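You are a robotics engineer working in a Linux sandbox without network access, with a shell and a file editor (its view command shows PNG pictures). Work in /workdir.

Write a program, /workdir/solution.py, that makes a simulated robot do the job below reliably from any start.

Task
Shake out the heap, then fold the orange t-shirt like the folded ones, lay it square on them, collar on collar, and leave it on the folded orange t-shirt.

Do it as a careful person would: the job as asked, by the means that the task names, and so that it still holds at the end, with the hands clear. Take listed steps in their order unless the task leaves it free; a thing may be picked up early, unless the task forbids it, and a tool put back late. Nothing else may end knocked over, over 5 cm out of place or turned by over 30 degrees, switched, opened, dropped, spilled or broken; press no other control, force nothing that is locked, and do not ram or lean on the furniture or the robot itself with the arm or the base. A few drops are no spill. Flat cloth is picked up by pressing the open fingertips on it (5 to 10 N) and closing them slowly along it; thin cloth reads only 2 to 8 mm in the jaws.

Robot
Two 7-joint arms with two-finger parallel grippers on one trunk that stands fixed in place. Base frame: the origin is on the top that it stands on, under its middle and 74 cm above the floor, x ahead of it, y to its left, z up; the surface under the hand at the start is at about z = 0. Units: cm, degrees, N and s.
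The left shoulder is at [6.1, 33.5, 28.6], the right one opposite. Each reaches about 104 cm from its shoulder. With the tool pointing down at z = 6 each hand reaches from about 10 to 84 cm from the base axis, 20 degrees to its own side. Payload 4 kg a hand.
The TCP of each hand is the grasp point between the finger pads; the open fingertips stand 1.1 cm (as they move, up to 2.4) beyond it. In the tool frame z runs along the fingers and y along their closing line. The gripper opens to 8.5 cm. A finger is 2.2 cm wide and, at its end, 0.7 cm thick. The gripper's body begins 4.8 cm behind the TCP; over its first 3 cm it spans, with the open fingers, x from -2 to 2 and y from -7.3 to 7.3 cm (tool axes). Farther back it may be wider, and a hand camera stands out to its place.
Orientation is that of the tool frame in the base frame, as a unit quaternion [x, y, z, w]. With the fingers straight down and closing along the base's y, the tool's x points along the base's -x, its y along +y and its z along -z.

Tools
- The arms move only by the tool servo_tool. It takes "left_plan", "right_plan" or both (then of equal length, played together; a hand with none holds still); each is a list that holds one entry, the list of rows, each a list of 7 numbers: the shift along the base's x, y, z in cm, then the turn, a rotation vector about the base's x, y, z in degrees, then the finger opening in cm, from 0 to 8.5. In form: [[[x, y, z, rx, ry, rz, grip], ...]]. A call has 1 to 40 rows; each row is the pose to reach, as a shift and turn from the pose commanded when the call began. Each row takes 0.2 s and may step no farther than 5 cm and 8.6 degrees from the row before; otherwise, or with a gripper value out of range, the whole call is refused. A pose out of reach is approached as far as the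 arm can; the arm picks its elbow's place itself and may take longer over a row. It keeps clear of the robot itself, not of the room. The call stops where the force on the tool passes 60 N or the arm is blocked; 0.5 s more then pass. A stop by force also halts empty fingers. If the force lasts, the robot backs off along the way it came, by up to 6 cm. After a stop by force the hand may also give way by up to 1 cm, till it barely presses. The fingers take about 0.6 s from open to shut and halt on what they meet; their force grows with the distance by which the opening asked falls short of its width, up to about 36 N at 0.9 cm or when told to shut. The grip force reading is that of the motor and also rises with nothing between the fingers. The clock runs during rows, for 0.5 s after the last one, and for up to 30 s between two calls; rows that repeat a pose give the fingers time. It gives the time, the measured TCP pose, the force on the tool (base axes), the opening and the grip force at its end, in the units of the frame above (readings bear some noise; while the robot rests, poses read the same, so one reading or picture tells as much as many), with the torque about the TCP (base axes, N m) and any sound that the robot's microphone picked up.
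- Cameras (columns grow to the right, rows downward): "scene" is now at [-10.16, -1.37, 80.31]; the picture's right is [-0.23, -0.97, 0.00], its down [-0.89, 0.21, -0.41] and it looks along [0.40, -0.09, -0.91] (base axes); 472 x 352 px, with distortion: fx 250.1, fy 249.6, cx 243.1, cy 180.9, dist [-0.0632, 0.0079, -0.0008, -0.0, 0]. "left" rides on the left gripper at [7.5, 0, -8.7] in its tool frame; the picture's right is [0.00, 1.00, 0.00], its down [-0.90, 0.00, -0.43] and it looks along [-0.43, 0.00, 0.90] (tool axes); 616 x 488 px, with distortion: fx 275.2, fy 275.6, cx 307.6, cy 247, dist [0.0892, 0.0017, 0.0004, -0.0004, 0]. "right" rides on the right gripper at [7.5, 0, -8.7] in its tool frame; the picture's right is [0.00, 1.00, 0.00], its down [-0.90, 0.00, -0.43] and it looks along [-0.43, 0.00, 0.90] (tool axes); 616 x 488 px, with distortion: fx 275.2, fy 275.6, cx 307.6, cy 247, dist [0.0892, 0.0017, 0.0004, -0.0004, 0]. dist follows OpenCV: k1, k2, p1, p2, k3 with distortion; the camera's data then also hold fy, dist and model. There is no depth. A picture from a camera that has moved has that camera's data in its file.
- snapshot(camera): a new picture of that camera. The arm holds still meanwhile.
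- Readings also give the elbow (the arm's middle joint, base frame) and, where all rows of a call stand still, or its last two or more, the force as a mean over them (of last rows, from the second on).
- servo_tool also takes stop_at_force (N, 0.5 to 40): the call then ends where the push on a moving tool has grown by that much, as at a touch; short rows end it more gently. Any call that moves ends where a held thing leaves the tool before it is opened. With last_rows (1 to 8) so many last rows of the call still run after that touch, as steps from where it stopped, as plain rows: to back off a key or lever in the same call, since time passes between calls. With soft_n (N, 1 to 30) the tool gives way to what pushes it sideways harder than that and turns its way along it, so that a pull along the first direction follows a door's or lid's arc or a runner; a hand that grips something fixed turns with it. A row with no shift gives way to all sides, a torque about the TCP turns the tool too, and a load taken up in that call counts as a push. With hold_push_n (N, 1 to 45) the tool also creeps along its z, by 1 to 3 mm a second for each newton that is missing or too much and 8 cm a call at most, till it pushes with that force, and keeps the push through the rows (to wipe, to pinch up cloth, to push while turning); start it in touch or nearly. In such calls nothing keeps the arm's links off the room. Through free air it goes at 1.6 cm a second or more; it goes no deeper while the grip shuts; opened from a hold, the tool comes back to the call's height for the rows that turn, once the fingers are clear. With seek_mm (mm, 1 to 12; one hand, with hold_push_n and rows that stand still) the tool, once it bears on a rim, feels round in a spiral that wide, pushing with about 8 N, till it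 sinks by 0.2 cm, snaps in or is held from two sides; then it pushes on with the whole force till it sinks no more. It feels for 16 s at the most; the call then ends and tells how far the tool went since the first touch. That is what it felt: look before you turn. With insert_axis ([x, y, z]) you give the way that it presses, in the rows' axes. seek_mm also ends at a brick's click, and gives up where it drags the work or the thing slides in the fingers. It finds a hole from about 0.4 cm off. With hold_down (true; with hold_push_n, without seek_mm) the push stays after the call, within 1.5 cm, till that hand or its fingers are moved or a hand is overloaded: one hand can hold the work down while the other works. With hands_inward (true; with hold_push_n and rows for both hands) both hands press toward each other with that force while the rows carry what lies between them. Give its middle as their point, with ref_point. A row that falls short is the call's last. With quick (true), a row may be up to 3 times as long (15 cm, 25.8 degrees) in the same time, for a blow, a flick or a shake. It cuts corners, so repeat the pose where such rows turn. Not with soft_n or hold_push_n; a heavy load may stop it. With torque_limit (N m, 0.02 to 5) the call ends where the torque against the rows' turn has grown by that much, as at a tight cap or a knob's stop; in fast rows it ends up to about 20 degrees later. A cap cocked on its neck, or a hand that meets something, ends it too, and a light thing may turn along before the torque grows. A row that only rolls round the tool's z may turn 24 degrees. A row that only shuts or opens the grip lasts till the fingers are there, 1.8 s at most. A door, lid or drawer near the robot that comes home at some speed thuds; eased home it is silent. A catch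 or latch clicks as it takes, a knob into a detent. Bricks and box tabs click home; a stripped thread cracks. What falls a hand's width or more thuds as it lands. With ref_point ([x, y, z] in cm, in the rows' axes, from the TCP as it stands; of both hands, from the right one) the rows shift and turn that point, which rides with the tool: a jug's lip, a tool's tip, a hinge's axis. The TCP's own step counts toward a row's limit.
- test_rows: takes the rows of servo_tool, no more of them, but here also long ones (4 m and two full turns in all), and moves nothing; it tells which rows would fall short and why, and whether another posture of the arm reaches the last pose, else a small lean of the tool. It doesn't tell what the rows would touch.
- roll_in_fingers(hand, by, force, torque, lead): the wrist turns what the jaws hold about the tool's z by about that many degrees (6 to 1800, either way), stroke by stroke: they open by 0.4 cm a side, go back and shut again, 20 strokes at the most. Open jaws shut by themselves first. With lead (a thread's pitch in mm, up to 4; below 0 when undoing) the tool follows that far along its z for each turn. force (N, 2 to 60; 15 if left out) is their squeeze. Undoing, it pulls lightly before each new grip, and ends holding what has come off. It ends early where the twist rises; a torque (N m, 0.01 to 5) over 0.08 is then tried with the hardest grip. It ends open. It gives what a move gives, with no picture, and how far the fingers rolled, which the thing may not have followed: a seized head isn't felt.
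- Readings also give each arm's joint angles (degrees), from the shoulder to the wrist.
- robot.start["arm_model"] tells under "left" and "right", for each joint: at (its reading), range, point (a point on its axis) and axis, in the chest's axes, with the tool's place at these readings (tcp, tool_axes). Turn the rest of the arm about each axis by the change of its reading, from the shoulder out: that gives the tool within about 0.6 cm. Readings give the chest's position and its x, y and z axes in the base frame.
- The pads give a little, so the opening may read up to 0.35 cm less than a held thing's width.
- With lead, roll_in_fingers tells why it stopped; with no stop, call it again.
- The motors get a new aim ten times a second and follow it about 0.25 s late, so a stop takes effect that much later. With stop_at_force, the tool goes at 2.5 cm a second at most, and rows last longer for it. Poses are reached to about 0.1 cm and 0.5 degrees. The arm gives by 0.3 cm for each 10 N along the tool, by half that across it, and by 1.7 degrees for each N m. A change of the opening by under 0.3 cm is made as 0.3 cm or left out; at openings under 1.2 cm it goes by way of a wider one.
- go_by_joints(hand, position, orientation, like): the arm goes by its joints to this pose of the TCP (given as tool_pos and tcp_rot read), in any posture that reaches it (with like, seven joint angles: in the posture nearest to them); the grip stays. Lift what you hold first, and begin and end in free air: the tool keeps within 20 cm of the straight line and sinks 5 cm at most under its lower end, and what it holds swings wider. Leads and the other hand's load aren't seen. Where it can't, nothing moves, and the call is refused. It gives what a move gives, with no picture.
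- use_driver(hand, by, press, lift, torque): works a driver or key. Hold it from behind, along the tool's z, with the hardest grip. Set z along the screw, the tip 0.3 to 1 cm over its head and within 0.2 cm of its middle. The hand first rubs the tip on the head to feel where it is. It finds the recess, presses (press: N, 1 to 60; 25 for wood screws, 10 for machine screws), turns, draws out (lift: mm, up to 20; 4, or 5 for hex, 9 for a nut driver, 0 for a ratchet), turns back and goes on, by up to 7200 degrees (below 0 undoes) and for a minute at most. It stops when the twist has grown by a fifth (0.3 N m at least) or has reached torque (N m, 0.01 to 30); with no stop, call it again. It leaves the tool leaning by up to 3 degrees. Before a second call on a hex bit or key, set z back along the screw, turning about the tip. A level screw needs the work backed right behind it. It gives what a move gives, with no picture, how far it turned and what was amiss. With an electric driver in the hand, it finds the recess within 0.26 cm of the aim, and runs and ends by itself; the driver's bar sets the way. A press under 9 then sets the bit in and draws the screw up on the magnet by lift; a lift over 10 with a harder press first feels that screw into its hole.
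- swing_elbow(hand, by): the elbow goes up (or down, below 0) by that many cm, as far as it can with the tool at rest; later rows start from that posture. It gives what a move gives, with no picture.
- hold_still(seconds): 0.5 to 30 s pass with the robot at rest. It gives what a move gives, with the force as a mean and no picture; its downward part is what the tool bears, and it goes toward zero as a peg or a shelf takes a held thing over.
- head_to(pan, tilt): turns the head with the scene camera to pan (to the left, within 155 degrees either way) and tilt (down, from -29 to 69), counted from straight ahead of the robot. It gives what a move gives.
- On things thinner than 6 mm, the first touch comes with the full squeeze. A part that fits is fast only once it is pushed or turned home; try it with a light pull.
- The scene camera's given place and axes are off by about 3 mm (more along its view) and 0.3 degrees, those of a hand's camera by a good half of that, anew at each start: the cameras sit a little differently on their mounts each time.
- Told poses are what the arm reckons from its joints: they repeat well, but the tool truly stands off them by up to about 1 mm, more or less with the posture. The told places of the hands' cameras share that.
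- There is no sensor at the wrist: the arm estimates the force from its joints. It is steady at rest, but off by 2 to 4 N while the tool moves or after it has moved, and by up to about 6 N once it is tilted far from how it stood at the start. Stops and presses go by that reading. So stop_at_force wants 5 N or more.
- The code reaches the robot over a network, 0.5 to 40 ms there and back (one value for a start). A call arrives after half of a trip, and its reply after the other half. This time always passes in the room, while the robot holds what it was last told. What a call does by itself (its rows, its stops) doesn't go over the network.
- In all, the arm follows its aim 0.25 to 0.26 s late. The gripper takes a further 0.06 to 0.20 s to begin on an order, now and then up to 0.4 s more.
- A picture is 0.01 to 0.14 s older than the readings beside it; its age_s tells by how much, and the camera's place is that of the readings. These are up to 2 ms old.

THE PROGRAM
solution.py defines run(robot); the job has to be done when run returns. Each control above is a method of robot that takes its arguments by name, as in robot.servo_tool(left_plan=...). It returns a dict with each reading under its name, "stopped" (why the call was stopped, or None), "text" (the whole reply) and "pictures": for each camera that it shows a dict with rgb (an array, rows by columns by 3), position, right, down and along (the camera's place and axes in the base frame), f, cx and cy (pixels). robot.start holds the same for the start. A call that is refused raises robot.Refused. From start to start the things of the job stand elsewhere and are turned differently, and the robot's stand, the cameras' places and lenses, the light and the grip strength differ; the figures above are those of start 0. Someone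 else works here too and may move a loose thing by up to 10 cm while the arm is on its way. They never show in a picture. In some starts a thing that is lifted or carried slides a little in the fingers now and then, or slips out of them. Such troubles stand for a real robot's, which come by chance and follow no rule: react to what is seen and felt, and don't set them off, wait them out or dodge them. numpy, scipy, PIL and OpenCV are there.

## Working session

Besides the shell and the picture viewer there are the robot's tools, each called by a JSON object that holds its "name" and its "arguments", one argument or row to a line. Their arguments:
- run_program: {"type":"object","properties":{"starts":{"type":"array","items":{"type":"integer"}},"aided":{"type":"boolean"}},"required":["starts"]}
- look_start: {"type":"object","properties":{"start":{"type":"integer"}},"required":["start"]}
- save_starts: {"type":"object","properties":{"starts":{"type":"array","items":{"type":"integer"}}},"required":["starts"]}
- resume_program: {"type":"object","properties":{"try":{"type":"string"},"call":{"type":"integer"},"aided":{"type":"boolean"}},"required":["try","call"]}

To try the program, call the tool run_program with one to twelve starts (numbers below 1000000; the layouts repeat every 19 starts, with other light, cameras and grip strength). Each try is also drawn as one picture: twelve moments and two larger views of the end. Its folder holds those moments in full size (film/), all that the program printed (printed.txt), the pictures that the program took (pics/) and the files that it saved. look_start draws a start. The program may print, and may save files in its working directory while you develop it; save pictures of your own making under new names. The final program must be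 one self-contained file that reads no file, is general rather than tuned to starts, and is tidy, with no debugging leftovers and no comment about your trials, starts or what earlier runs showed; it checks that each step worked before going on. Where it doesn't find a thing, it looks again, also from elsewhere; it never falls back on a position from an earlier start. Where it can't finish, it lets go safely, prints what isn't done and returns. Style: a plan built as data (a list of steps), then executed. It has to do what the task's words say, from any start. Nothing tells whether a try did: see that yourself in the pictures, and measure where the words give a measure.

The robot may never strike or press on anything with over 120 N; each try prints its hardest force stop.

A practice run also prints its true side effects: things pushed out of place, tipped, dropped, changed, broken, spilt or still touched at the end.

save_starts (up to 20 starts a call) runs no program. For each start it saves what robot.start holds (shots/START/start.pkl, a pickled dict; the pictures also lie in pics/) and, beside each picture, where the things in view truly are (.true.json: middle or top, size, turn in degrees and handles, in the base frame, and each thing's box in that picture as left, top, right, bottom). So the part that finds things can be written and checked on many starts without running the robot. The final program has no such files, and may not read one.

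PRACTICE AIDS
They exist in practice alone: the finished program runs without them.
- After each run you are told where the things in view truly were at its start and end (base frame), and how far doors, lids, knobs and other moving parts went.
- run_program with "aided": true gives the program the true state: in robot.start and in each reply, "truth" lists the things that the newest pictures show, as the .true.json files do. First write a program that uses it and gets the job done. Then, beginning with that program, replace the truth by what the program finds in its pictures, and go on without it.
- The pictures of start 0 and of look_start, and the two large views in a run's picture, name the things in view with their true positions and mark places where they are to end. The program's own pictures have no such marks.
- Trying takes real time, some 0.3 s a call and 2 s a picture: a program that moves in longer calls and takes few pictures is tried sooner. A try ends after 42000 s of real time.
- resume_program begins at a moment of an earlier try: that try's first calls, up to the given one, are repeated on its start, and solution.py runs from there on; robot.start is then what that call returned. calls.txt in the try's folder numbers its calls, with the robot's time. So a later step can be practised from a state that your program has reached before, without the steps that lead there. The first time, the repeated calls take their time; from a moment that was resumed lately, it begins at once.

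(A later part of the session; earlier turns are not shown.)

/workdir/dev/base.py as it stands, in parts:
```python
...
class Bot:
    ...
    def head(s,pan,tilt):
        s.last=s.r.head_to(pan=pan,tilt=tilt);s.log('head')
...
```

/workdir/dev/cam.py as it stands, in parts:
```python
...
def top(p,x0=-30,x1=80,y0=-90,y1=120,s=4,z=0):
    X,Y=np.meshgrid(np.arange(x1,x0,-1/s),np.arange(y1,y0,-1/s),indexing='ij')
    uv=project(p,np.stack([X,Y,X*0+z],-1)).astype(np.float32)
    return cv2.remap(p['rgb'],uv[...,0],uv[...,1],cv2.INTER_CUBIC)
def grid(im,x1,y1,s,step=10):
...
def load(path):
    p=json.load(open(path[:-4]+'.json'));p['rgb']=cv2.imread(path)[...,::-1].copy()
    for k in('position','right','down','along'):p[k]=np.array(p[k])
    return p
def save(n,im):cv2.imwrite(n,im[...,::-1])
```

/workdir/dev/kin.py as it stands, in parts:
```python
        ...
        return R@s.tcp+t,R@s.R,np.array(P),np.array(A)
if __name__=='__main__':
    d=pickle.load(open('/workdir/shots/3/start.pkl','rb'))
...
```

View /workdir/pics/a.png

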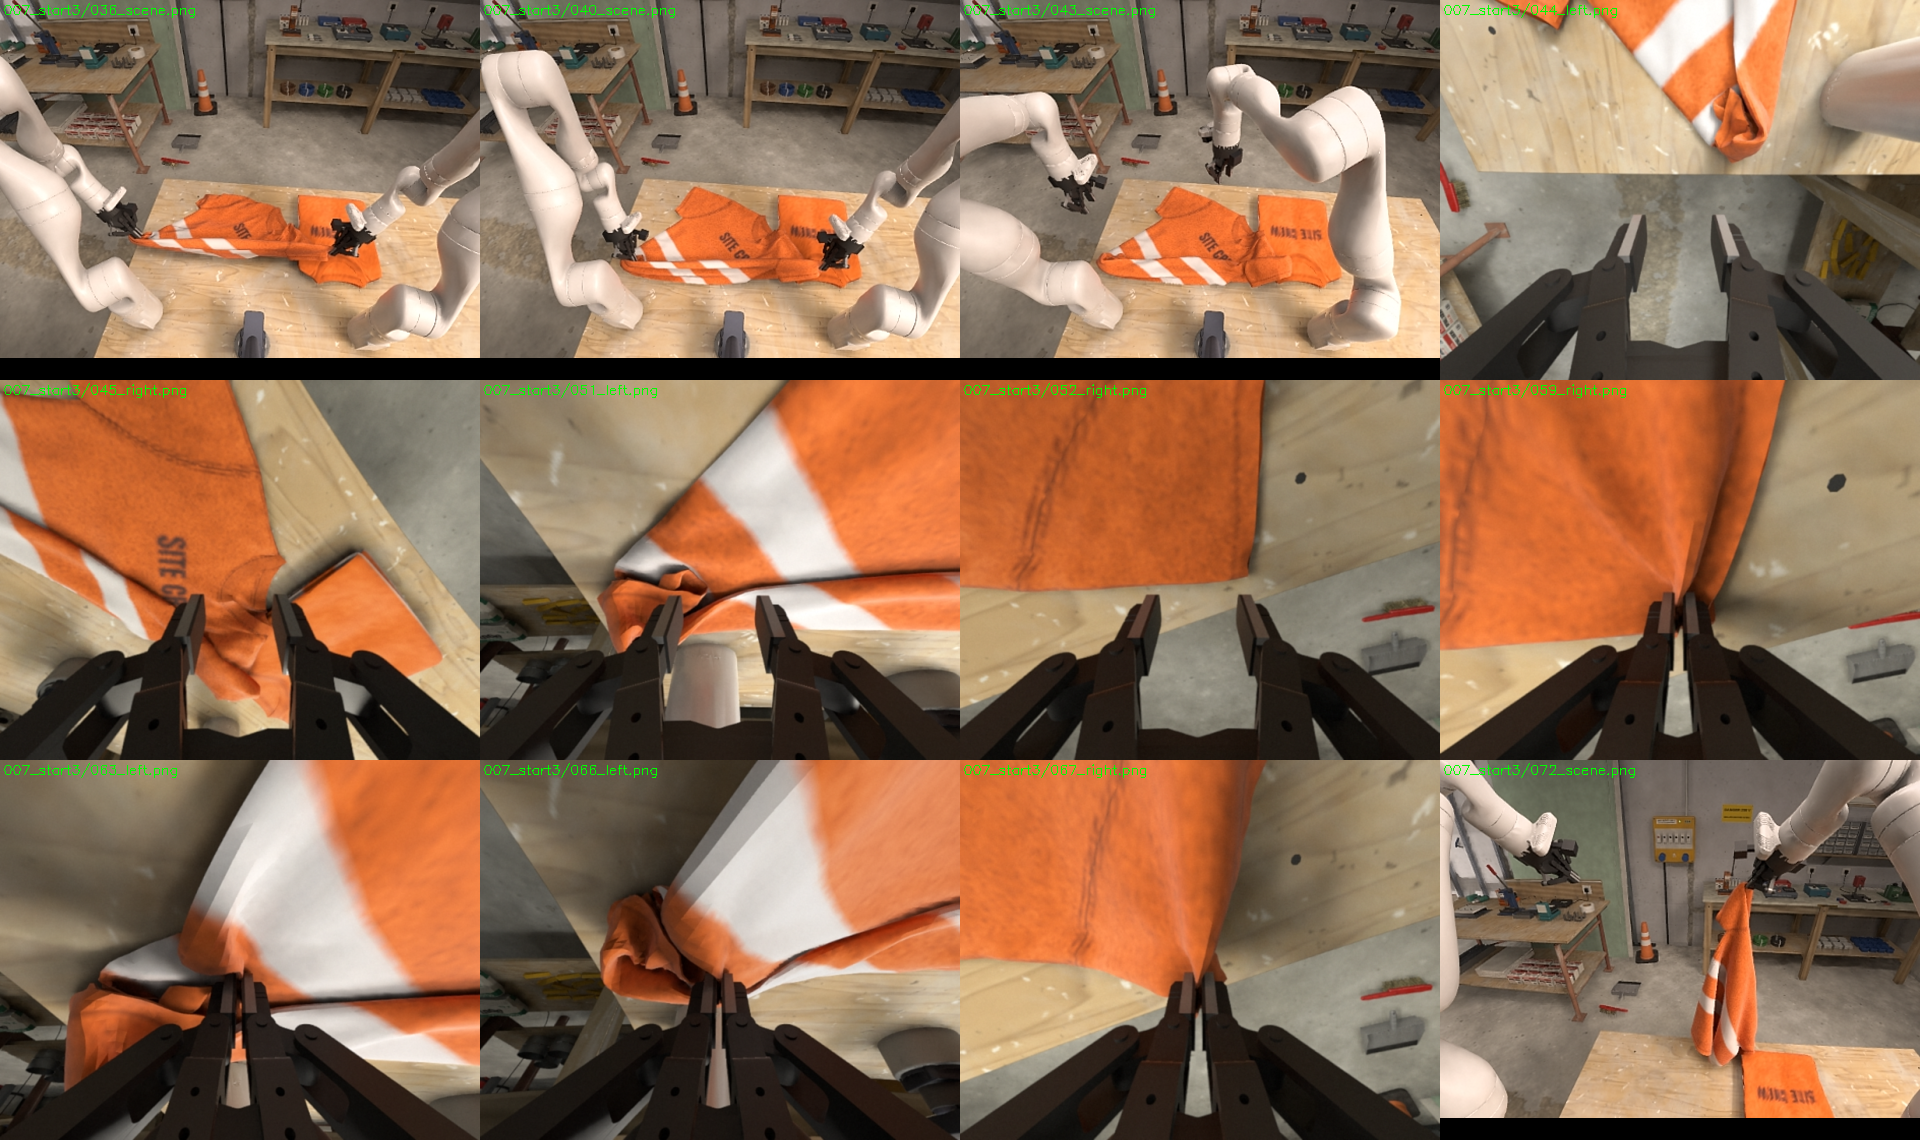

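```bash
cd /workdir/dev; python3 -c "
from cam import *
p=load('../runs/007_start3/pics/043_scene.png')
a=grid(top(p,10,70,-45,55,12),70,55,12)
p=load('../runs/003_start0/pics/003_right.png')
b=grid(top(p,15,65,-65,-15,12,3.7),65,-15,12,5)
p=load('../runs/007_start3/pics/045_right.png')
c=grid(top(p,15,65,-18,32,12,.2),65,32,12,5)
save('../pics/a.png',np.vstack([a,np.hstack([b,c])]))
"
```

```text
(no output)
```

View /workdir/pics/a.png

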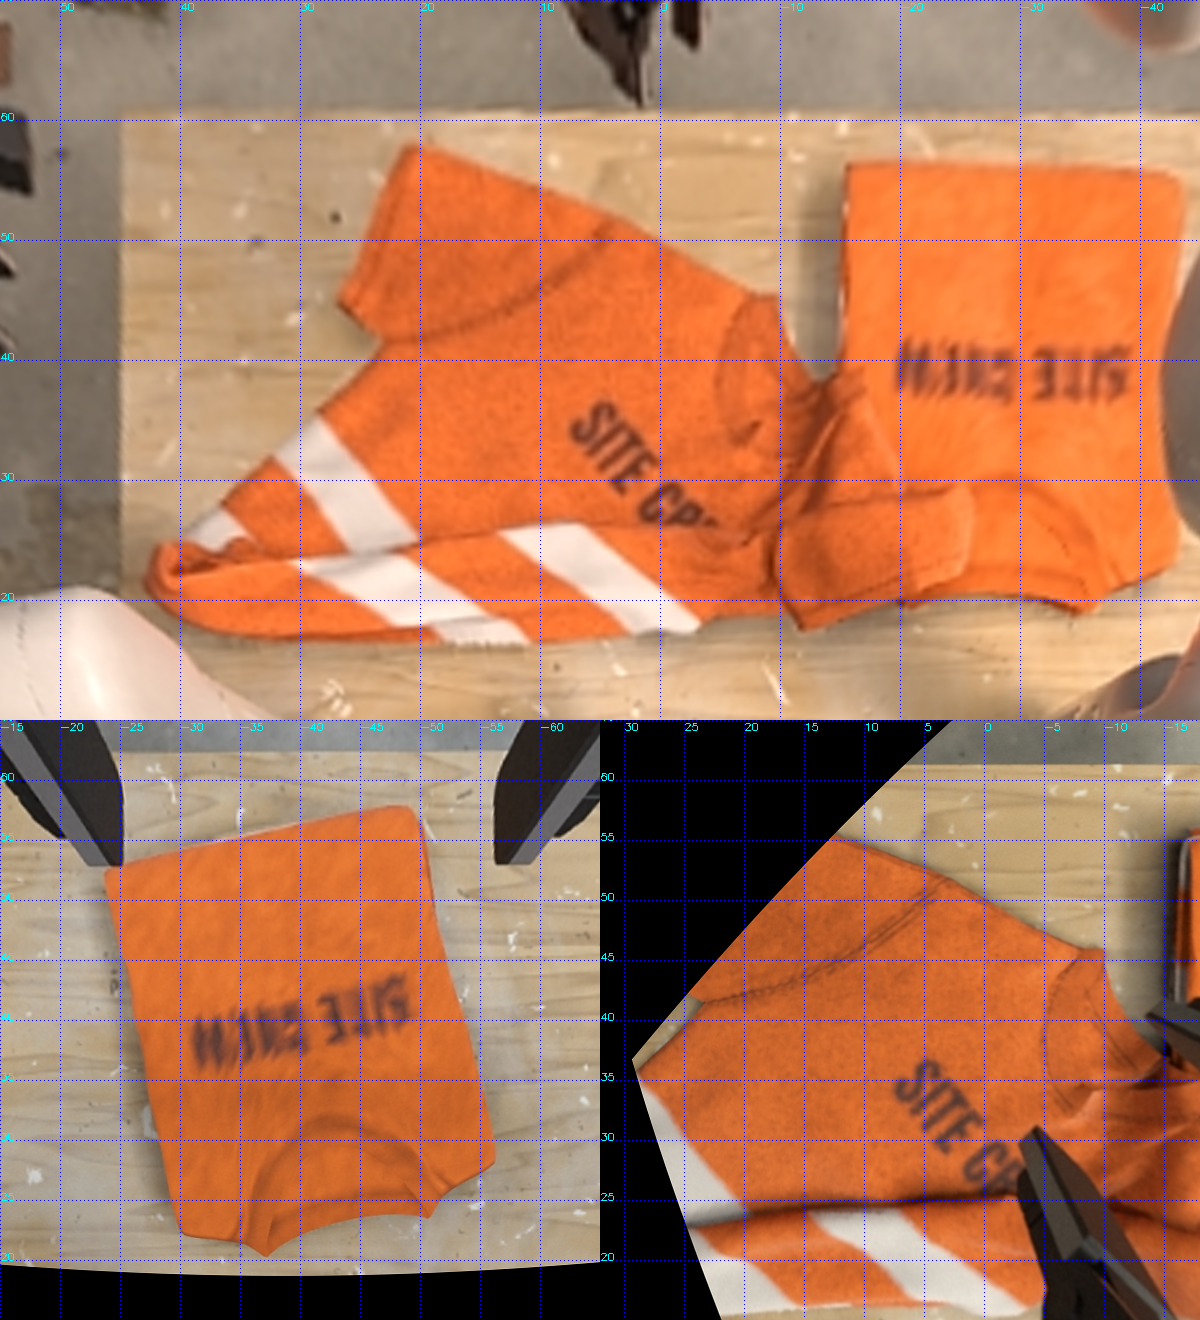

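```bash
cd /workdir; pkill -f loadavg
cat > dev/jit.py <<'E'
"""tiny python-subset -> x86-64 AVX2 compiler. types: i f v(4 doubles) and arrays I F V"""
import ast,inspect,textwrap,mmap,ctypes,struct,numpy as np
class C:
    def __init__(s,fn):
        s.t=ast.parse(textwrap.dedent(inspect.getsource(fn))).body[0];s.b=bytearray();s.var={};s.const={};s.n=0;s.lab={};s.fix=[];s.nl=0;s.loops=[];s.g=fn.__globals__
        s.args=[(a.arg,a.annotation.value) for a in s.t.args.args]
        for n,t in s.args:s.new(n,t)
        s.new('_ret','i');s.new('_tmp','v');s.end=s.L()
        s.e(0x41,0x54,0x41,0x55,0x41,0x56,0x41,0x57)
        for st in s.t.body:s.st(st)
        s.put(s.end);s.e(0xC5,0xF8,0x77,0x41,0x5F,0x41,0x5E,0x41,0x5D,0x41,0x5C,0xC3)
        for p,l in s.fix:s.b[p:p+4]=struct.pack('<i',s.lab[l]-p-4)
        s.m=mmap.mmap(-1,len(s.b)+16,prot=7);s.m.write(s.b)
        s.f=ctypes.CFUNCTYPE(None,ctypes.c_void_p)(ctypes.addressof(ctypes.c_char.from_buffer(s.m)))
        raw=np.zeros(s.n//8+16);o=(-raw.ctypes.data%64)//8;s.fr=raw[o:];s.fi=s.fr.view(np.int64)
        for k,o in s.const.items():s.fr[o//8:o//8+4]=k
    def __call__(s,*a):
        assert len(a)==len(s.args)
        for (n,t),x in zip(s.args,a):
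            o=s.var[n][0]//8
            if t=='i':s.fi[o]=x
            elif t=='f':s.fr[o]=x
            elif t=='v':s.fr[o:o+3]=x
            else:
                assert x.flags.c_contiguous and x.dtype==(np.int64 if t=='I' else np.float64) and (t!='V' or x.shape[-1]==4),n
                s.fi[o]=x.ctypes.data
        s.f(s.fr.ctypes.data);return int(s.fi[s.var['_ret'][0]//8])
    def e(s,*b):s.b+=bytes(b)
    def new(s,n,t):s.var[n]=(s.n,t);s.n+=32
    def K(s,v):
        if v not in s.const:s.const[v]=s.n;s.n+=32
        return('m',s.const[v])
    def L(s):s.nl+=1;return s.nl
    def put(s,l):s.lab[l]=len(s.b)
    def jmp(s,l,cc=None):
        s.e(0xE9) if cc is None else s.e(0x0F,0x80+cc)
        s.fix.append((len(s.b),l));s.e(0,0,0,0)
    def rm(s,r,m):
        if isinstance(m,int):s.e(0xC0|(r&7)<<3|m&7)
        elif m[0]=='m':s.e(0x80|(r&7)<<3|7);s.b+=struct.pack('<i',m[1])
        else:s.e(0x84|(r&7)<<3,m[1]&7|0x20);s.b+=struct.pack('<i',0)
    def hi(s,m):return m>>3 if isinstance(m,int) else 0 if m[0]=='m' else m[1]>>3
    def I(s,op,r,m,imm=b''):
        s.e(0x48|(r>>3)<<2|s.hi(m),*(op if isinstance(op,tuple) else (op,)));s.rm(r,m);s.b+=imm
    def X(s,op,r,v,m,pp,L=0,mp=1,W=0,imm=None):
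        s.e(0xC4,(~(r>>3)&1)<<7|0x40|(~s.hi(m)&1)<<5|mp,W<<7|(~v&15)<<3|L<<2|pp,op);s.rm(r,m)
        if imm is not None:s.e(imm)
    def cv(s,n):
        if isinstance(n,ast.Constant):return n.value
        if isinstance(n,ast.Name) and n.id not in s.var:return s.g[n.id]
        if isinstance(n,ast.UnaryOp) and isinstance(n.op,ast.USub) and s.cv(n.operand) is not None:return -s.cv(n.operand)
    def ty(s,n):
        c=s.cv(n)
        if c is not None:return 'i' if isinstance(c,int) else 'f'
        if isinstance(n,ast.Name):return s.var[n.id][1]
        if isinstance(n,ast.Subscript):return s.var[n.value.id][1].lower()
        if isinstance(n,ast.Attribute):return 'f'
        if isinstance(n,ast.UnaryOp):return s.ty(n.operand)
        if isinstance(n,ast.BinOp):return s.up(s.ty(n.left),s.ty(n.right),'f' if isinstance(n.op,ast.Div) else 'i')
        f=n.func.id
        if f in('min','max','abs'):return s.up(*[s.ty(a) for a in n.args])
        return{'dot':'f','cross':'v','vec':'v','sqrt':'f','float':'f','int':'i','floor':'i'}[f]
    def up(s,*t):return max(t,key='ifv'.index)
    def addr(s,n,di):
        s.ex(n.slice,'i',0,di) if s.ty(n.slice)=='i' else 1/0
        o,t=s.var[n.value.id];s.I(0xC1,4,8+di,bytes([5 if t=='V' else 3]));s.I(0x03,8+di,('m',o));return('p',8+di)
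    def opnd(s,n,t,d,di):
        c=s.cv(n)
        if c is not None and t!='i':return s.K(float(c))
        if c is None and isinstance(n,ast.Name) and s.var[n.id][1]==t:return('m',s.var[n.id][0])
        s.ex(n,t,d,di);return 8+di if t=='i' else d
    def ld(s,t,d,di,m,op=0):
        if t=='i':s.I(0x89 if op else 0x8B,8+di,m)
        else:s.X(0x10+op,d,0,m,3 if t=='f' else 1,t=='v')
    def ex(s,n,want,d,di):
        assert d<14 and di<8
        t=s.ty(n);c=s.cv(n);r=8+di
        assert s.up(t,want)==want,('type',ast.unparse(n),t,want)
        if c is not None:
            if want=='i':s.I(0xC7,0,r,struct.pack('<i',c))
            else:s.ld(want,d,di,s.K(float(c)))
            return
        pp,L=(3,0) if t=='f' else (1,1)
        if isinstance(n,ast.Name):s.ld(t,d,di,('m',s.var[n.id][0]))
        elif isinstance(n,ast.Subscript):s.ld(t,d,di,s.addr(n,di))
        elif isinstance(n,ast.Attribute):
            k='xyzw'.index(n.attr)
            if isinstance(n.value,ast.Name):s.ld('f',d,di,('m',s.var[n.value.id][0]+8*k))
            else:s.ex(n.value,'v',d,di);s.X(1,d,0,d,1,1,3,1,k)
        elif isinstance(n,ast.UnaryOp):
            s.ex(n.operand,t,d,di);s.I(0xF7,3,r) if t=='i' else s.X(0x59,d,d,s.K(-1.),pp,L)
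        elif isinstance(n,ast.BinOp):
            s.ex(n.left,t,d,di);o=type(n.op).__name__
            if t=='i':s.I({'Add':3,'Sub':0x2B,'Mult':(0x0F,0xAF),'BitAnd':0x23,'BitXor':0x33}[o],r,s.opnd(n.right,t,d,di+1))
            else:s.X({'Add':0x58,'Sub':0x5C,'Mult':0x59,'Div':0x5E}[o],d,d,s.opnd(n.right,t,d+1,di),pp,L)
        else:
            f=n.func.id;a=n.args
            if f=='dot':
                s.ex(a[0],'v',d,di);s.X(0x59,d,d,s.opnd(a[1],'v',d+1,di),1,1);s.X(0x19,d,0,14,1,1,3,0,1);s.X(0x15,15,d,d,1);s.X(0x58,d,d,15,3);s.X(0x58,d,d,14,3)
            elif f=='cross':
                s.ex(a[0],'v',d,di);s.ex(a[1],'v',d+1,di)
                s.X(1,14,0,d,1,1,3,1,0xC9);s.X(1,15,0,d+1,1,1,3,1,0xC9);s.X(0x59,d,d,15,1,1);s.X(0x59,14,14,d+1,1,1);s.X(0x5C,d,d,14,1,1);s.X(1,d,0,d,1,1,3,1,0xC9)
            elif f=='vec':
                for k in range(3):s.ex(a[k],'f',d+k,di)
                s.X(0x14,d,d,d+1,1);s.X(0x14,d+2,d+2,s.K(0.),1);s.X(0x18,d,d,d+2,1,1,3,0,1)
            elif f=='sqrt':s.ex(a[0],'f',d,di);s.X(0x51,d,d,d,3)
            elif f=='float':s.ex(a[0],'f',d,di)
            elif f in('int','floor'):
                s.ex(a[0],'f',d,di)
                if f=='floor':s.X(0x0B,d,d,d,1,0,3,0,9)
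                s.X(0x2C,r,0,d,3,W=1)
            elif f=='abs':s.ex(a[0],t,d,di);s.X(0x59,15,d,s.K(-1.),pp,L);s.X(0x5F,d,d,15,pp,L)
            else:
                s.ex(a[0],t,d,di)
                for x in a[1:]:
                    if t=='i':m=s.opnd(x,t,d,di+1);s.I(0x3B,r,m);s.I((0x0F,0x4F if f=='min' else 0x4C),r,m)
                    else:s.X(0x5D if f=='min' else 0x5F,d,d,s.opnd(x,t,d+1,di),pp,L)
        if t=='i' and want!='i':s.X(0x57,d,d,d,1);s.X(0x2A,d,d,r,3,W=1)
        if t!='v' and want=='v':s.X(0x19,d,0,d,1,1,2)
    def cond(s,n,l,when):
        if isinstance(n,ast.BoolOp):
            if isinstance(n.op,ast.Or)==when:
                for v in n.values:s.cond(v,l,when)
            else:
                k=s.L()
                for v in n.values[:-1]:s.cond(v,k,not when)
                s.cond(n.values[-1],l,when);s.put(k)
            return
        t=s.up(s.ty(n.left),s.ty(n.comparators[0]));s.ex(n.left,t,0,0);o=type(n.ops[0]).__name__
        if t=='i':s.I(0x3B,8,s.opnd(n.comparators[0],t,0,1));cc=dict(Lt=12,GtE=13,LtE=14,Gt=15,Eq=4,NotEq=5)[o]
        else:s.X(0x2E,0,0,s.opnd(n.comparators[0],t,1,0),1);cc=dict(Lt=2,GtE=3,LtE=6,Gt=7,Eq=4,NotEq=5)[o]
        s.jmp(l,cc if when else cc^1)
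    def asg(s,tg,v):
        if isinstance(tg,ast.Name):
            if tg.id not in s.var:s.new(tg.id,s.ty(v))
            o,t=s.var[tg.id];s.ex(v,t,0,0);s.ld(t,0,0,('m',o),1)
        else:t=s.ty(tg);s.ex(v,t,0,0);s.ld(t,0,0,s.addr(tg,1),1)
    def st(s,n):
        if isinstance(n,ast.Assign):s.asg(n.targets[0],n.value)
        elif isinstance(n,ast.AugAssign):s.asg(n.target,ast.BinOp(n.target,n.op,n.value))
        elif isinstance(n,ast.If):
            a,b=s.L(),s.L();s.cond(n.test,a,False)
            for x in n.body:s.st(x)
            if n.orelse:s.jmp(b)
            s.put(a)
            for x in n.orelse:s.st(x)
            s.put(b)
        elif isinstance(n,(ast.For,ast.While)):
            a,c,b=s.L(),s.L(),s.L();test=getattr(n,'test',None)
            if test is None:
                r=n.iter.args;hi=ast.Name(f'_h{a}');s.asg(hi,r[-1]);s.asg(n.target,r[0] if len(r)>1 else ast.Constant(0));test=ast.Compare(n.target,[ast.Lt()],[hi])
            s.put(a);s.cond(test,b,False);s.loops.append((c,b))
            for x in n.body:s.st(x)
            s.loops.pop();s.put(c)
            if isinstance(n,ast.For):s.I(0xFF,0,('m',s.var[n.target.id][0]))
            s.jmp(a);s.put(b)
        elif isinstance(n,ast.Continue):s.jmp(s.loops[-1][0])
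        elif isinstance(n,ast.Break):s.jmp(s.loops[-1][1])
        elif isinstance(n,ast.Return):s.asg(ast.Name('_ret'),n.value);s.jmp(s.end)
        elif not isinstance(n,ast.Expr):raise Exception(ast.dump(n))
jit=C
if __name__=='__main__':
    @jit
    def f(a:'V',o:'F',k:'I',n:'i',g:'v'):
        for i in range(n):
            c=cross(a[i],g)*2+vec(1,i,3.5)
            if c.x>0 and (i<2 or c.y<100):o[i]=sqrt(dot(c,c))/2+a[i].z-abs(c.z)
            else:o[i]=-1
            k[i]=min(floor(c.x),3)*2
        return n+1
    a=np.random.randn(5,4);a[:,3]=0;o=np.zeros(5);k=np.zeros(5,np.int64);g=[1,2,3.]
    print(f(a,o,k,5,g),o,k)
    c=np.cross(a[:,:3],g)*2+[[1,i,3.5] for i in range(5)];print(np.where(c[:,0]>0,np.linalg.norm(c,axis=1)/2+a[:,2]-abs(c[:,2]),-1),np.minimum(np.floor(c[:,0]),3)*2)
E
python3 dev/jit.py
cd dev; python3 - <<'E'
from cam import *
from scipy import ndimage as ni
for i in range(19):
    p=load(f'../shots/{i}/pics/000_scene.png');t=top(p,-30,90,-110,120,2).astype(float)
    wood=(t[...,0]-t[...,2])/(t.sum(-1)+1)>.06
    T=json.load(open(f'../shots/{i}/pics/000_scene.true.json'))['things'][0]
    r=int((90-T['top'][0])*2);c=int((120-T['top'][1])*2)
    w=ni.binary_opening(wood,np.ones((5,5)));l,n=ni.label(w);w=l==l[r,c]
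    rows=np.where(w.sum(1)>30)[0];cols=np.where(w[rows[0]:rows[0]+40].sum(0)>10)[0]
    print(i,T['top'],T['yaw'],'far',90-rows[0]/2,'left',120-cols[0]/2,'right',120-cols[-1]/2)
E
```

```text
6 [-5.50899157  0.52318212 -1.         -1.          4.62215987] [  0   6 -10  -4   2]
[-5.50899157  0.52318212 -1.         -1.          4.62215987] [  0.   6. -10.  -4.   2.]
0 [38.8, -40.0, 3.5] 101.0 far 67.0 left 39.5 right -94.0
1 [46.5, 14.9, 3.5] 80.0 far 72.0 left 75.5 right -34.5
2 [38.2, 2.3, 3.5] 77.0 far 90.0 left 104.5 right 78.5
3 [36.6, -28.1, 3.5] 87.0 far 90.0 left 120.0 right -108.0
4 [42.6, 9.3, 3.5] 85.0 far 90.0 left 95.0 right 82.5
5 [38.2, -39.4, 3.5] 96.0 far 67.0 left 40.0 right -93.5
6 [47.8, -23.2, 3.5] 94.0 far 70.5 left 49.5 right -82.0
7 [43.4, 5.9, 3.5] 100.0 far 71.5 left 83.0 right -37.0
8 [44.3, -27.9, 3.5] 98.0 far 71.5 left 45.5 right -77.5
9 [37.9, 11.9, 3.5] 75.0 far 66.5 left 84.0 right -44.0
10 [40.4, 4.4, 3.5] 97.0 far 67.0 left 77.0 right -39.5
11 [45.3, -27.8, 3.5] 77.0 far 78.5 left 50.5 right -85.0
12 [46.7, -33.1, 3.5] 89.0 far 72.0 left 45.5 right -89.0
13 [43.8, -2.8, 3.5] 83.0 far 71.0 left 73.5 right -47.0
14 [46.3, -34.3, 3.5] 97.0 far 69.0 left -19.0 right -49.5
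15 [48.0, -28.0, 3.5] 84.0 far 73.0 left 46.0 right -89.0
16 [28.8, 1.1, 3.5] 99.0 far 56.0 left 65.0 right -44.5
17 [42.3, -34.4, 3.5] 86.0 far 79.0 left 46.5 right -89.5
18 [40.8, -26.7, 3.5] 86.0 far 65.5 left 38.0 right -71.0
```

```bash
cd /workdir; cat > dev/cloth.py <<'E'
import numpy as np,cv2
from scipy.spatial import Delaunay
from jit import jit
HALF=[(0,16.3),(4,17),(8,19),(9.6,17.4),(21.7,12.5),(36.9,2.9),(30.1,-10.1),(25,-9.3),(24,-17),(24,-47),(0,-47)]
def outline():return np.array(HALF[:-1]+[(-u,v) for u,v in HALF[-2:0:-1]],float)
def mesh(h=1.6):
    P=outline();B=[]
    for a,b in zip(P,np.roll(P,-1,0)):
        n=max(1,round(np.linalg.norm(b-a)/h));B+=[a+(b-a)*i/n for i in range(n)]
    rs=np.random.RandomState(0);c=P.astype(np.float32)
    G=[(u+(j%2)*h/2+rs.uniform(-.12,.12)*h,v+rs.uniform(-.12,.12)*h) for j,v in enumerate(np.arange(-47,20,h*.866)) for u in np.arange(-40,40,h)]
    U=np.array(B+[g for g in G if cv2.pointPolygonTest(c,g,True)>.6*h])
    T=Delaunay(U).simplices
    def ar(t):a,b=U[t[1]]-U[t[0]],U[t[2]]-U[t[0]];return(a[0]*b[1]-a[1]*b[0])/2
    T=np.array([t if ar(t)>0 else t[::-1] for t in T if abs(ar(t))>.1 and cv2.pointPolygonTest(c,tuple(U[t].mean(0)),True)>0.05],np.int64)
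    E={}
    for t in T:
        for k in range(3):E.setdefault(tuple(sorted((t[k],t[(k+1)%3]))),[]).append((t[k],t[(k+1)%3],t[(k+2)%3]))
    Ed=np.array(list(E),np.int64);Ed=Ed[rs.permutation(len(Ed))]
    Bd=np.array([(v[0][2],v[1][2],v[0][0],v[0][1]) for v in E.values() if len(v)==2],np.int64)
    kb=np.array([np.sum((U[b[2]]-U[b[3]])**2)/(abs(ar(b[[0,2,3]]))+abs(ar(b[[1,2,3]]))) for b in Bd])
    return U,T,Ed,np.linalg.norm(U[Ed[:,0]]-U[Ed[:,1]],axis=1),Bd,kb,sum(ar(t) for t in T)/len(U)
@jit
def broad(x:'V',v:'V',U:'V',n:'i',T:'I',nt:'i',head:'I',nxt:'I',P:'I',S:'F',mx:'i',th:'f',dt:'f'):
    cs=2.0
    for i in range(8192):head[i]=-1
    for i in range(n):
        p=x[i]/cs
        h=(floor(p.x)*7349+floor(p.y)*1931+floor(p.z)*83)&8191
        nxt[i]=head[h];head[h]=i
    m=0
    for t in range(nt):
        ia=T[3*t];a=x[ia];b=x[T[3*t+1]];c=x[T[3*t+2]];va=v[ia]
        mg=th+.5
        lo=(min(a,b,c)-mg)/cs;hi=(max(a,b,c)+mg)/cs
        e1=b-a;e2=c-a;N=cross(e1,e2);A=dot(N,N)+1e-9;Nn=N/sqrt(A);g1=cross(e2,N)/A;g2=cross(N,e1)/A
        uc=(U[ia]+U[T[3*t+1]]+U[T[3*t+2]])/3
        for ix in range(floor(lo.x),floor(hi.x)+1):
            for iy in range(floor(lo.y),floor(hi.y)+1):
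                for iz in range(floor(lo.z),floor(hi.z)+1):
                    i=head[(ix*7349+iy*1931+iz*83)&8191]
                    while i>=0:
                        d=x[i]-a;s=dot(d,Nn)
                        if abs(s)<mg+.5:
                            du=U[i]-uc
                            if dot(du,du)>5.0:
                                rv=v[i]-va;r=sqrt(dot(rv,rv))*dt+.15
                                if abs(s)<th+r:
                                    w1=dot(d,g1);w2=dot(d,g2);r=r*.7+.1
                                    if w1>-r and w2>-r and w1+w2<1+r and m<mx:
                                        P[2*m]=i;P[2*m+1]=t;S[m]=1.0
                                        if s<0:S[m]=-1.0
                                        m+=1
                        i=nxt[i]
    return m
@jit
def bend(x:'V',v:'V',F:'V',n:'i',B:'I',kb:'F',nb:'i',k:'f',cd:'f'):
    for i in range(n):F[i]=0.0
    for j in range(nb):
        i1=B[4*j];i2=B[4*j+1];i3=B[4*j+2];i4=B[4*j+3]
        x1=x[i1];x2=x[i2];x3=x[i3];x4=x[i4];E=x4-x3
        N1=cross(x1-x3,x1-x4);N2=cross(x2-x4,x2-x3);a1=dot(N1,N1)+.05;a2=dot(N2,N2)+.05;e=sqrt(dot(E,E))+1e-6
        cs=dot(N1,N2);sn=dot(cross(N1,N2),E)/e;r=sqrt(cs*cs+sn*sn)+1e-9
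        t=sn/(r+cs+1e-9);t=t/(1+sqrt(1+t*t));t=t/(1+sqrt(1+t*t));th=8*(t-t*t*t/3)
        N1=N1/a1;N2=N2/a2;u1=N1*e;u2=N2*e
        u3=(N1*dot(x1-x4,E)+N2*dot(x2-x4,E))/e;u4=-u1-u2-u3
        f=kb[j]*(k*th-cd*(dot(u1,v[i1])+dot(u2,v[i2])+dot(u3,v[i3])+dot(u4,v[i4])))
        F[i1]+=u1*f;F[i2]+=u2*f;F[i3]+=u3*f;F[i4]+=u4*f
@jit
def sub(x:'V',v:'V',xo:'V',F:'V',w:'F',tv:'V',n:'i',E:'I',L:'F',ne:'i',T:'I',P:'I',S:'F',m:'i',th:'f',mu:'f',mut:'f',dt:'f',damp:'f',BX:'V',nbx:'i',CP:'V',ncp:'i',steps:'i'):
    g=vec(0,0,-981)
    for it in range(steps):
        for i in range(n):
            p=x[i];xo[i]=p
            if w[i]>0:x[i]=p+(v[i]*(1-damp*dt)+(F[i]+g)*dt)*dt
            else:x[i]=p+tv[i]*dt
        for j in range(ne):
            a=E[2*j];b=E[2*j+1];wa=w[a];wb=w[b]
            d=x[b]-x[a];l=sqrt(dot(d,d))+1e-9;c=(l-L[j])/(l*(wa+wb+1e-6))
            if c<0:c=c*.01
            d=d*c;x[a]+=d*wa;x[b]-=d*wb
        for j in range(m):
            i=P[2*j];t=3*P[2*j+1];a=T[t];b=T[t+1];k=T[t+2]
            xa=x[a];e1=x[b]-xa;e2=x[k]-xa;d=x[i]-xa;N=cross(e1,e2);A=dot(N,N)+1e-9;Nn=N*(S[j]/sqrt(A));c=th-dot(d,Nn)
            if c>0:
                d=cross(N,d)/A;w1=dot(d,e2);w2=-dot(d,e1);w0=1-w1-w2
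                if w1>-.08 and w2>-.08 and w0>-.08 and c<2*th:
                    W=w[i]+w0*w0*w[a]+w1*w1*w[b]+w2*w2*w[k]
                    if W>.1:
                        c=min(c*.1,.003)
                        r=x[i]-xo[i]-(xa-xo[a])*w0-(x[b]-xo[b])*w1-(x[k]-xo[k])*w2
                        rn=dot(r,Nn);r=r-Nn*rn;c=max(0.0,c-rn*.3)
                        d=(Nn*c-r*min(1.0,mu*c/(sqrt(dot(r,r))+1e-12)))/W
                        x[i]+=d*w[i];x[a]-=d*(w0*w[a]);x[b]-=d*(w1*w[b]);x[k]-=d*(w2*w[k])
        for j in range(nbx):
            C=BX[3*j];H=BX[3*j+1];ax=BX[3*j+2];ay=vec(-ax.y,ax.x,0);top=C.z+H.z
            for i in range(n):
                p=x[i]
                if p.z<top+.6 and w[i]>0:
                    d=p-C;q=vec(dot(d,ax),dot(d,ay),d.z);o=q-max(min(q,H),-H);l=sqrt(dot(o,o));rad=.2
                    if j>0:rad=.6
                    if l<rad:
                        if l>1e-9:o=o/l
                        else:o=vec(0,0,1)
                        Nn=ax*o.x+ay*o.y+vec(0,0,o.z);c=min(rad-l,.05);r=p-xo[i];r=r-Nn*dot(r,Nn)
                        x[i]=p+Nn*c-r*min(1.0,mut*c/(sqrt(dot(r,r))+1e-12))
        if it==0:
            for j in range(ncp):
                C=CP[3*j];H=CP[3*j+1]-C;ax=CP[3*j+2];rad=ax.x;A=dot(H,H)
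                for i in range(n):
                    d=x[i]-C;d=d-H*max(0.0,min(1.0,dot(d,H)/A));l=dot(d,d)
                    if l<rad*rad and w[i]>0:
                        l=sqrt(l)+1e-9;d=d*(min(rad-l,.15)/l);x[i]+=d;xo[i]+=d*.9
        for i in range(n):v[i]=(x[i]-xo[i])/dt
def p4(a):
    a=np.asarray(a,float);o=np.zeros(a.shape[:-1]+(4,));o[...,:a.shape[-1]]=a;return o
class Cloth:
    def __init__(s,Lb=1.3,mu=.6,mut=.8,damp=1.2):
        s.U,s.T,s.E,s.L,s.B,s.kb,s.area=mesh();s.n=len(s.U);s.U4=p4(s.U);s.x=p4(s.U);s.v=s.x*0;s.xo=s.x*0;s.F=s.x*0;s.tv=s.x*0;s.w=np.ones(s.n)
        s.head=np.zeros(8192,np.int64);s.nxt=np.zeros(s.n,np.int64);s.P=np.zeros(120000,np.int64);s.S=np.zeros(60000)
        s.Lb,s.mu,s.mut,s.damp,s.th=Lb,mu,mut,damp,.33;s.BX=np.zeros((0,4));s.CP=np.zeros((0,4));s.rest=0
    def step(s,dt=.01):
        s.m=broad(s.x,s.v,s.U4,s.n,s.T,len(s.T),s.head,s.nxt,s.P,s.S,60000,s.th,dt)
        k=981*s.Lb**3/s.area*.6
        for _ in range(5):
            bend(s.x,s.v,s.F,s.n,s.B,s.kb,len(s.B),k,k*.002)
            sub(s.x,s.v,s.xo,s.F,s.w,s.tv,s.n,s.E,s.L,len(s.E),s.T,s.P,s.S,s.m,s.th,s.mu,s.mut,dt/15,s.damp,s.BX,len(s.BX)//3,s.CP,len(s.CP)//3,3)
    def near(s,u,v):return int(np.argmin(((s.U-[u,v])**2).sum(1)))
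@jit
def raster(Q:'V',A:'V',T:'I',nt:'i',W:'i',H:'i',Z:'F',G:'V',ID:'I',id0:'i'):
    for t in range(nt):
        a=Q[T[3*t]];b=Q[T[3*t+1]];c=Q[T[3*t+2]]
        if a.z>0 and b.z>0 and c.z>0:
            lo=min(a,b,c);hi=max(a,b,c);D=(b.x-a.x)*(c.y-a.y)-(c.x-a.x)*(b.y-a.y)
            if abs(D)>1e-9:
                k=id0
                if D>0:k+=1
                for y in range(max(0,floor(lo.y)+1),min(H,floor(hi.y)+1)):
                    for x in range(max(0,floor(lo.x)+1),min(W,floor(hi.x)+1)):
                        w1=((x-a.x)*(c.y-a.y)-(c.x-a.x)*(y-a.y))/D;w2=((b.x-a.x)*(y-a.y)-(x-a.x)*(b.y-a.y))/D;w0=1-w1-w2
                        if w0>=0 and w1>=0 and w2>=0:
                            w0=w0*a.z;w1=w1*b.z;w2=w2*c.z;z=w0+w1+w2
                            if z>Z[y*W+x]:
                                Z[y*W+x]=z;ID[y*W+x]=k;G[y*W+x]=(A[T[3*t]]*w0+A[T[3*t+1]]*w1+A[T[3*t+2]]*w2)/z
if __name__=='__main__':
    import time
    c=Cloth();print(c.n,len(c.T));i=c.near(13,-43);c.x[:,2]=85+np.random.rand(c.n)*.1;c.w[i]=0;t=time.time()
    for k in range(500):
        c.step()
        if k%100==99:print(time.time()-t,c.m,[(c.x[c.near(*p),:3]-c.x[i,:3]).round(1).tolist() for p in[(-24,-47),(-37,3),(37,3),(0,16)]],np.abs(c.v).max())
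E
cd dev; python3 cloth.py
```

```text
1568 2980
0.99057936668396 1725 [[6.2, -19.1, -29.1], [19.9, -38.2, -54.8], [19.6, -14.3, -46.7], [11.6, -35.7, -51.4]] 233.2648002395885
2.0212113857269287 1184 [[-4.4, -9.3, -37.2], [4.6, -6.9, -71.8], [4.1, -10.4, -53.7], [7.1, -5.2, -64.1]] 96.1668179067523
3.0260183811187744 1389 [[-1.2, 9.3, -37.4], [-9.0, 12.8, -70.7], [-2.1, 4.1, -54.7], [-4.4, 14.7, -62.7]] 28.41316121865578
4.0230607986450195 1143 [[2.7, 2.0, -38.3], [-1.8, -2.8, -72.3], [2.0, -5.6, -54.6], [0.9, 2.9, -64.7]] 34.53665415030116
5.024496555328369 1165 [[3.3, 0.9, -38.4], [-0.6, -5.1, -72.2], [3.0, -7.6, -54.2], [2.3, 1.0, -64.7]] 8.480127539453264
```

```bash
cd /workdir; ls -la . dev runs; wc -l dev/*.py
```

```text
.:
total 40
drwxr-xr-x  7 agent agent 4096 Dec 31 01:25 .
drwxr-xr-x 22 root  root  4096 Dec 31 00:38 ..
drwxr-xr-x  2 agent agent 4096 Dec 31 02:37 dev
drwxr-xr-x  2 agent agent 4096 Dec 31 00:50 pics
drwxr-xr-x 11 agent agent 4096 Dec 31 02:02 runs
drwxr-xr-x 22 agent agent 4096 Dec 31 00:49 shots
-rw-r--r--  1 agent agent 6109 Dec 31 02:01 solution.py
drwxr-xr-x  3 agent agent 4096 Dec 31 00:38 start0

dev:
total 56
drwxr-xr-x 2 agent agent 4096 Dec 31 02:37 .
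drwxr-xr-x 7 agent agent 4096 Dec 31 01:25 ..
-rw-r--r-- 1 agent agent 3904 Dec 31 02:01 base.py
-rw-r--r-- 1 agent agent 1289 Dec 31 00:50 cam.py
-rw-r--r-- 1 agent agent 8353 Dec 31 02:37 cloth.py
-rw-r--r-- 1 agent agent 2018 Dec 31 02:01 fake.py
-rw-r--r-- 1 agent agent 9415 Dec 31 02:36 jit.py
-rw-r--r-- 1 agent agent 1144 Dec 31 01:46 kin.py
-rwxr-xr-x 1 agent agent   62 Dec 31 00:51 mk.sh
-rw-r--r-- 1 agent agent  764 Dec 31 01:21 mont.py

runs:
total 44
drwxr-xr-x 11 agent agent 4096 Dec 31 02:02 .
drwxr-xr-x  7 agent agent 4096 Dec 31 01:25 ..
drwxr-xr-x  3 agent agent 4096 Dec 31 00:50 002_start1
drwxr-xr-x  4 agent agent 4096 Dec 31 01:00 003_start0
drwxr-xr-x  4 agent agent 4096 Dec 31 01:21 004_start0
drwxr-xr-x  4 agent agent 4096 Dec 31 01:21 004_start3
drwxr-xr-x  4 agent agent 4096 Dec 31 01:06 004_start5
drwxr-xr-x  4 agent agent 4096 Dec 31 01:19 004_start8
drwxr-xr-x  4 agent agent 4096 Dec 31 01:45 005_start3
drwxr-xr-x  4 agent agent 4096 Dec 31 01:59 006_start3
drwxr-xr-x  4 agent agent 4096 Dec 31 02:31 007_start3
   73 dev/base.py
   30 dev/cam.py
  150 dev/cloth.py
   41 dev/fake.py
  173 dev/jit.py
   21 dev/kin.py
   13 dev/mont.py
  501 total
```

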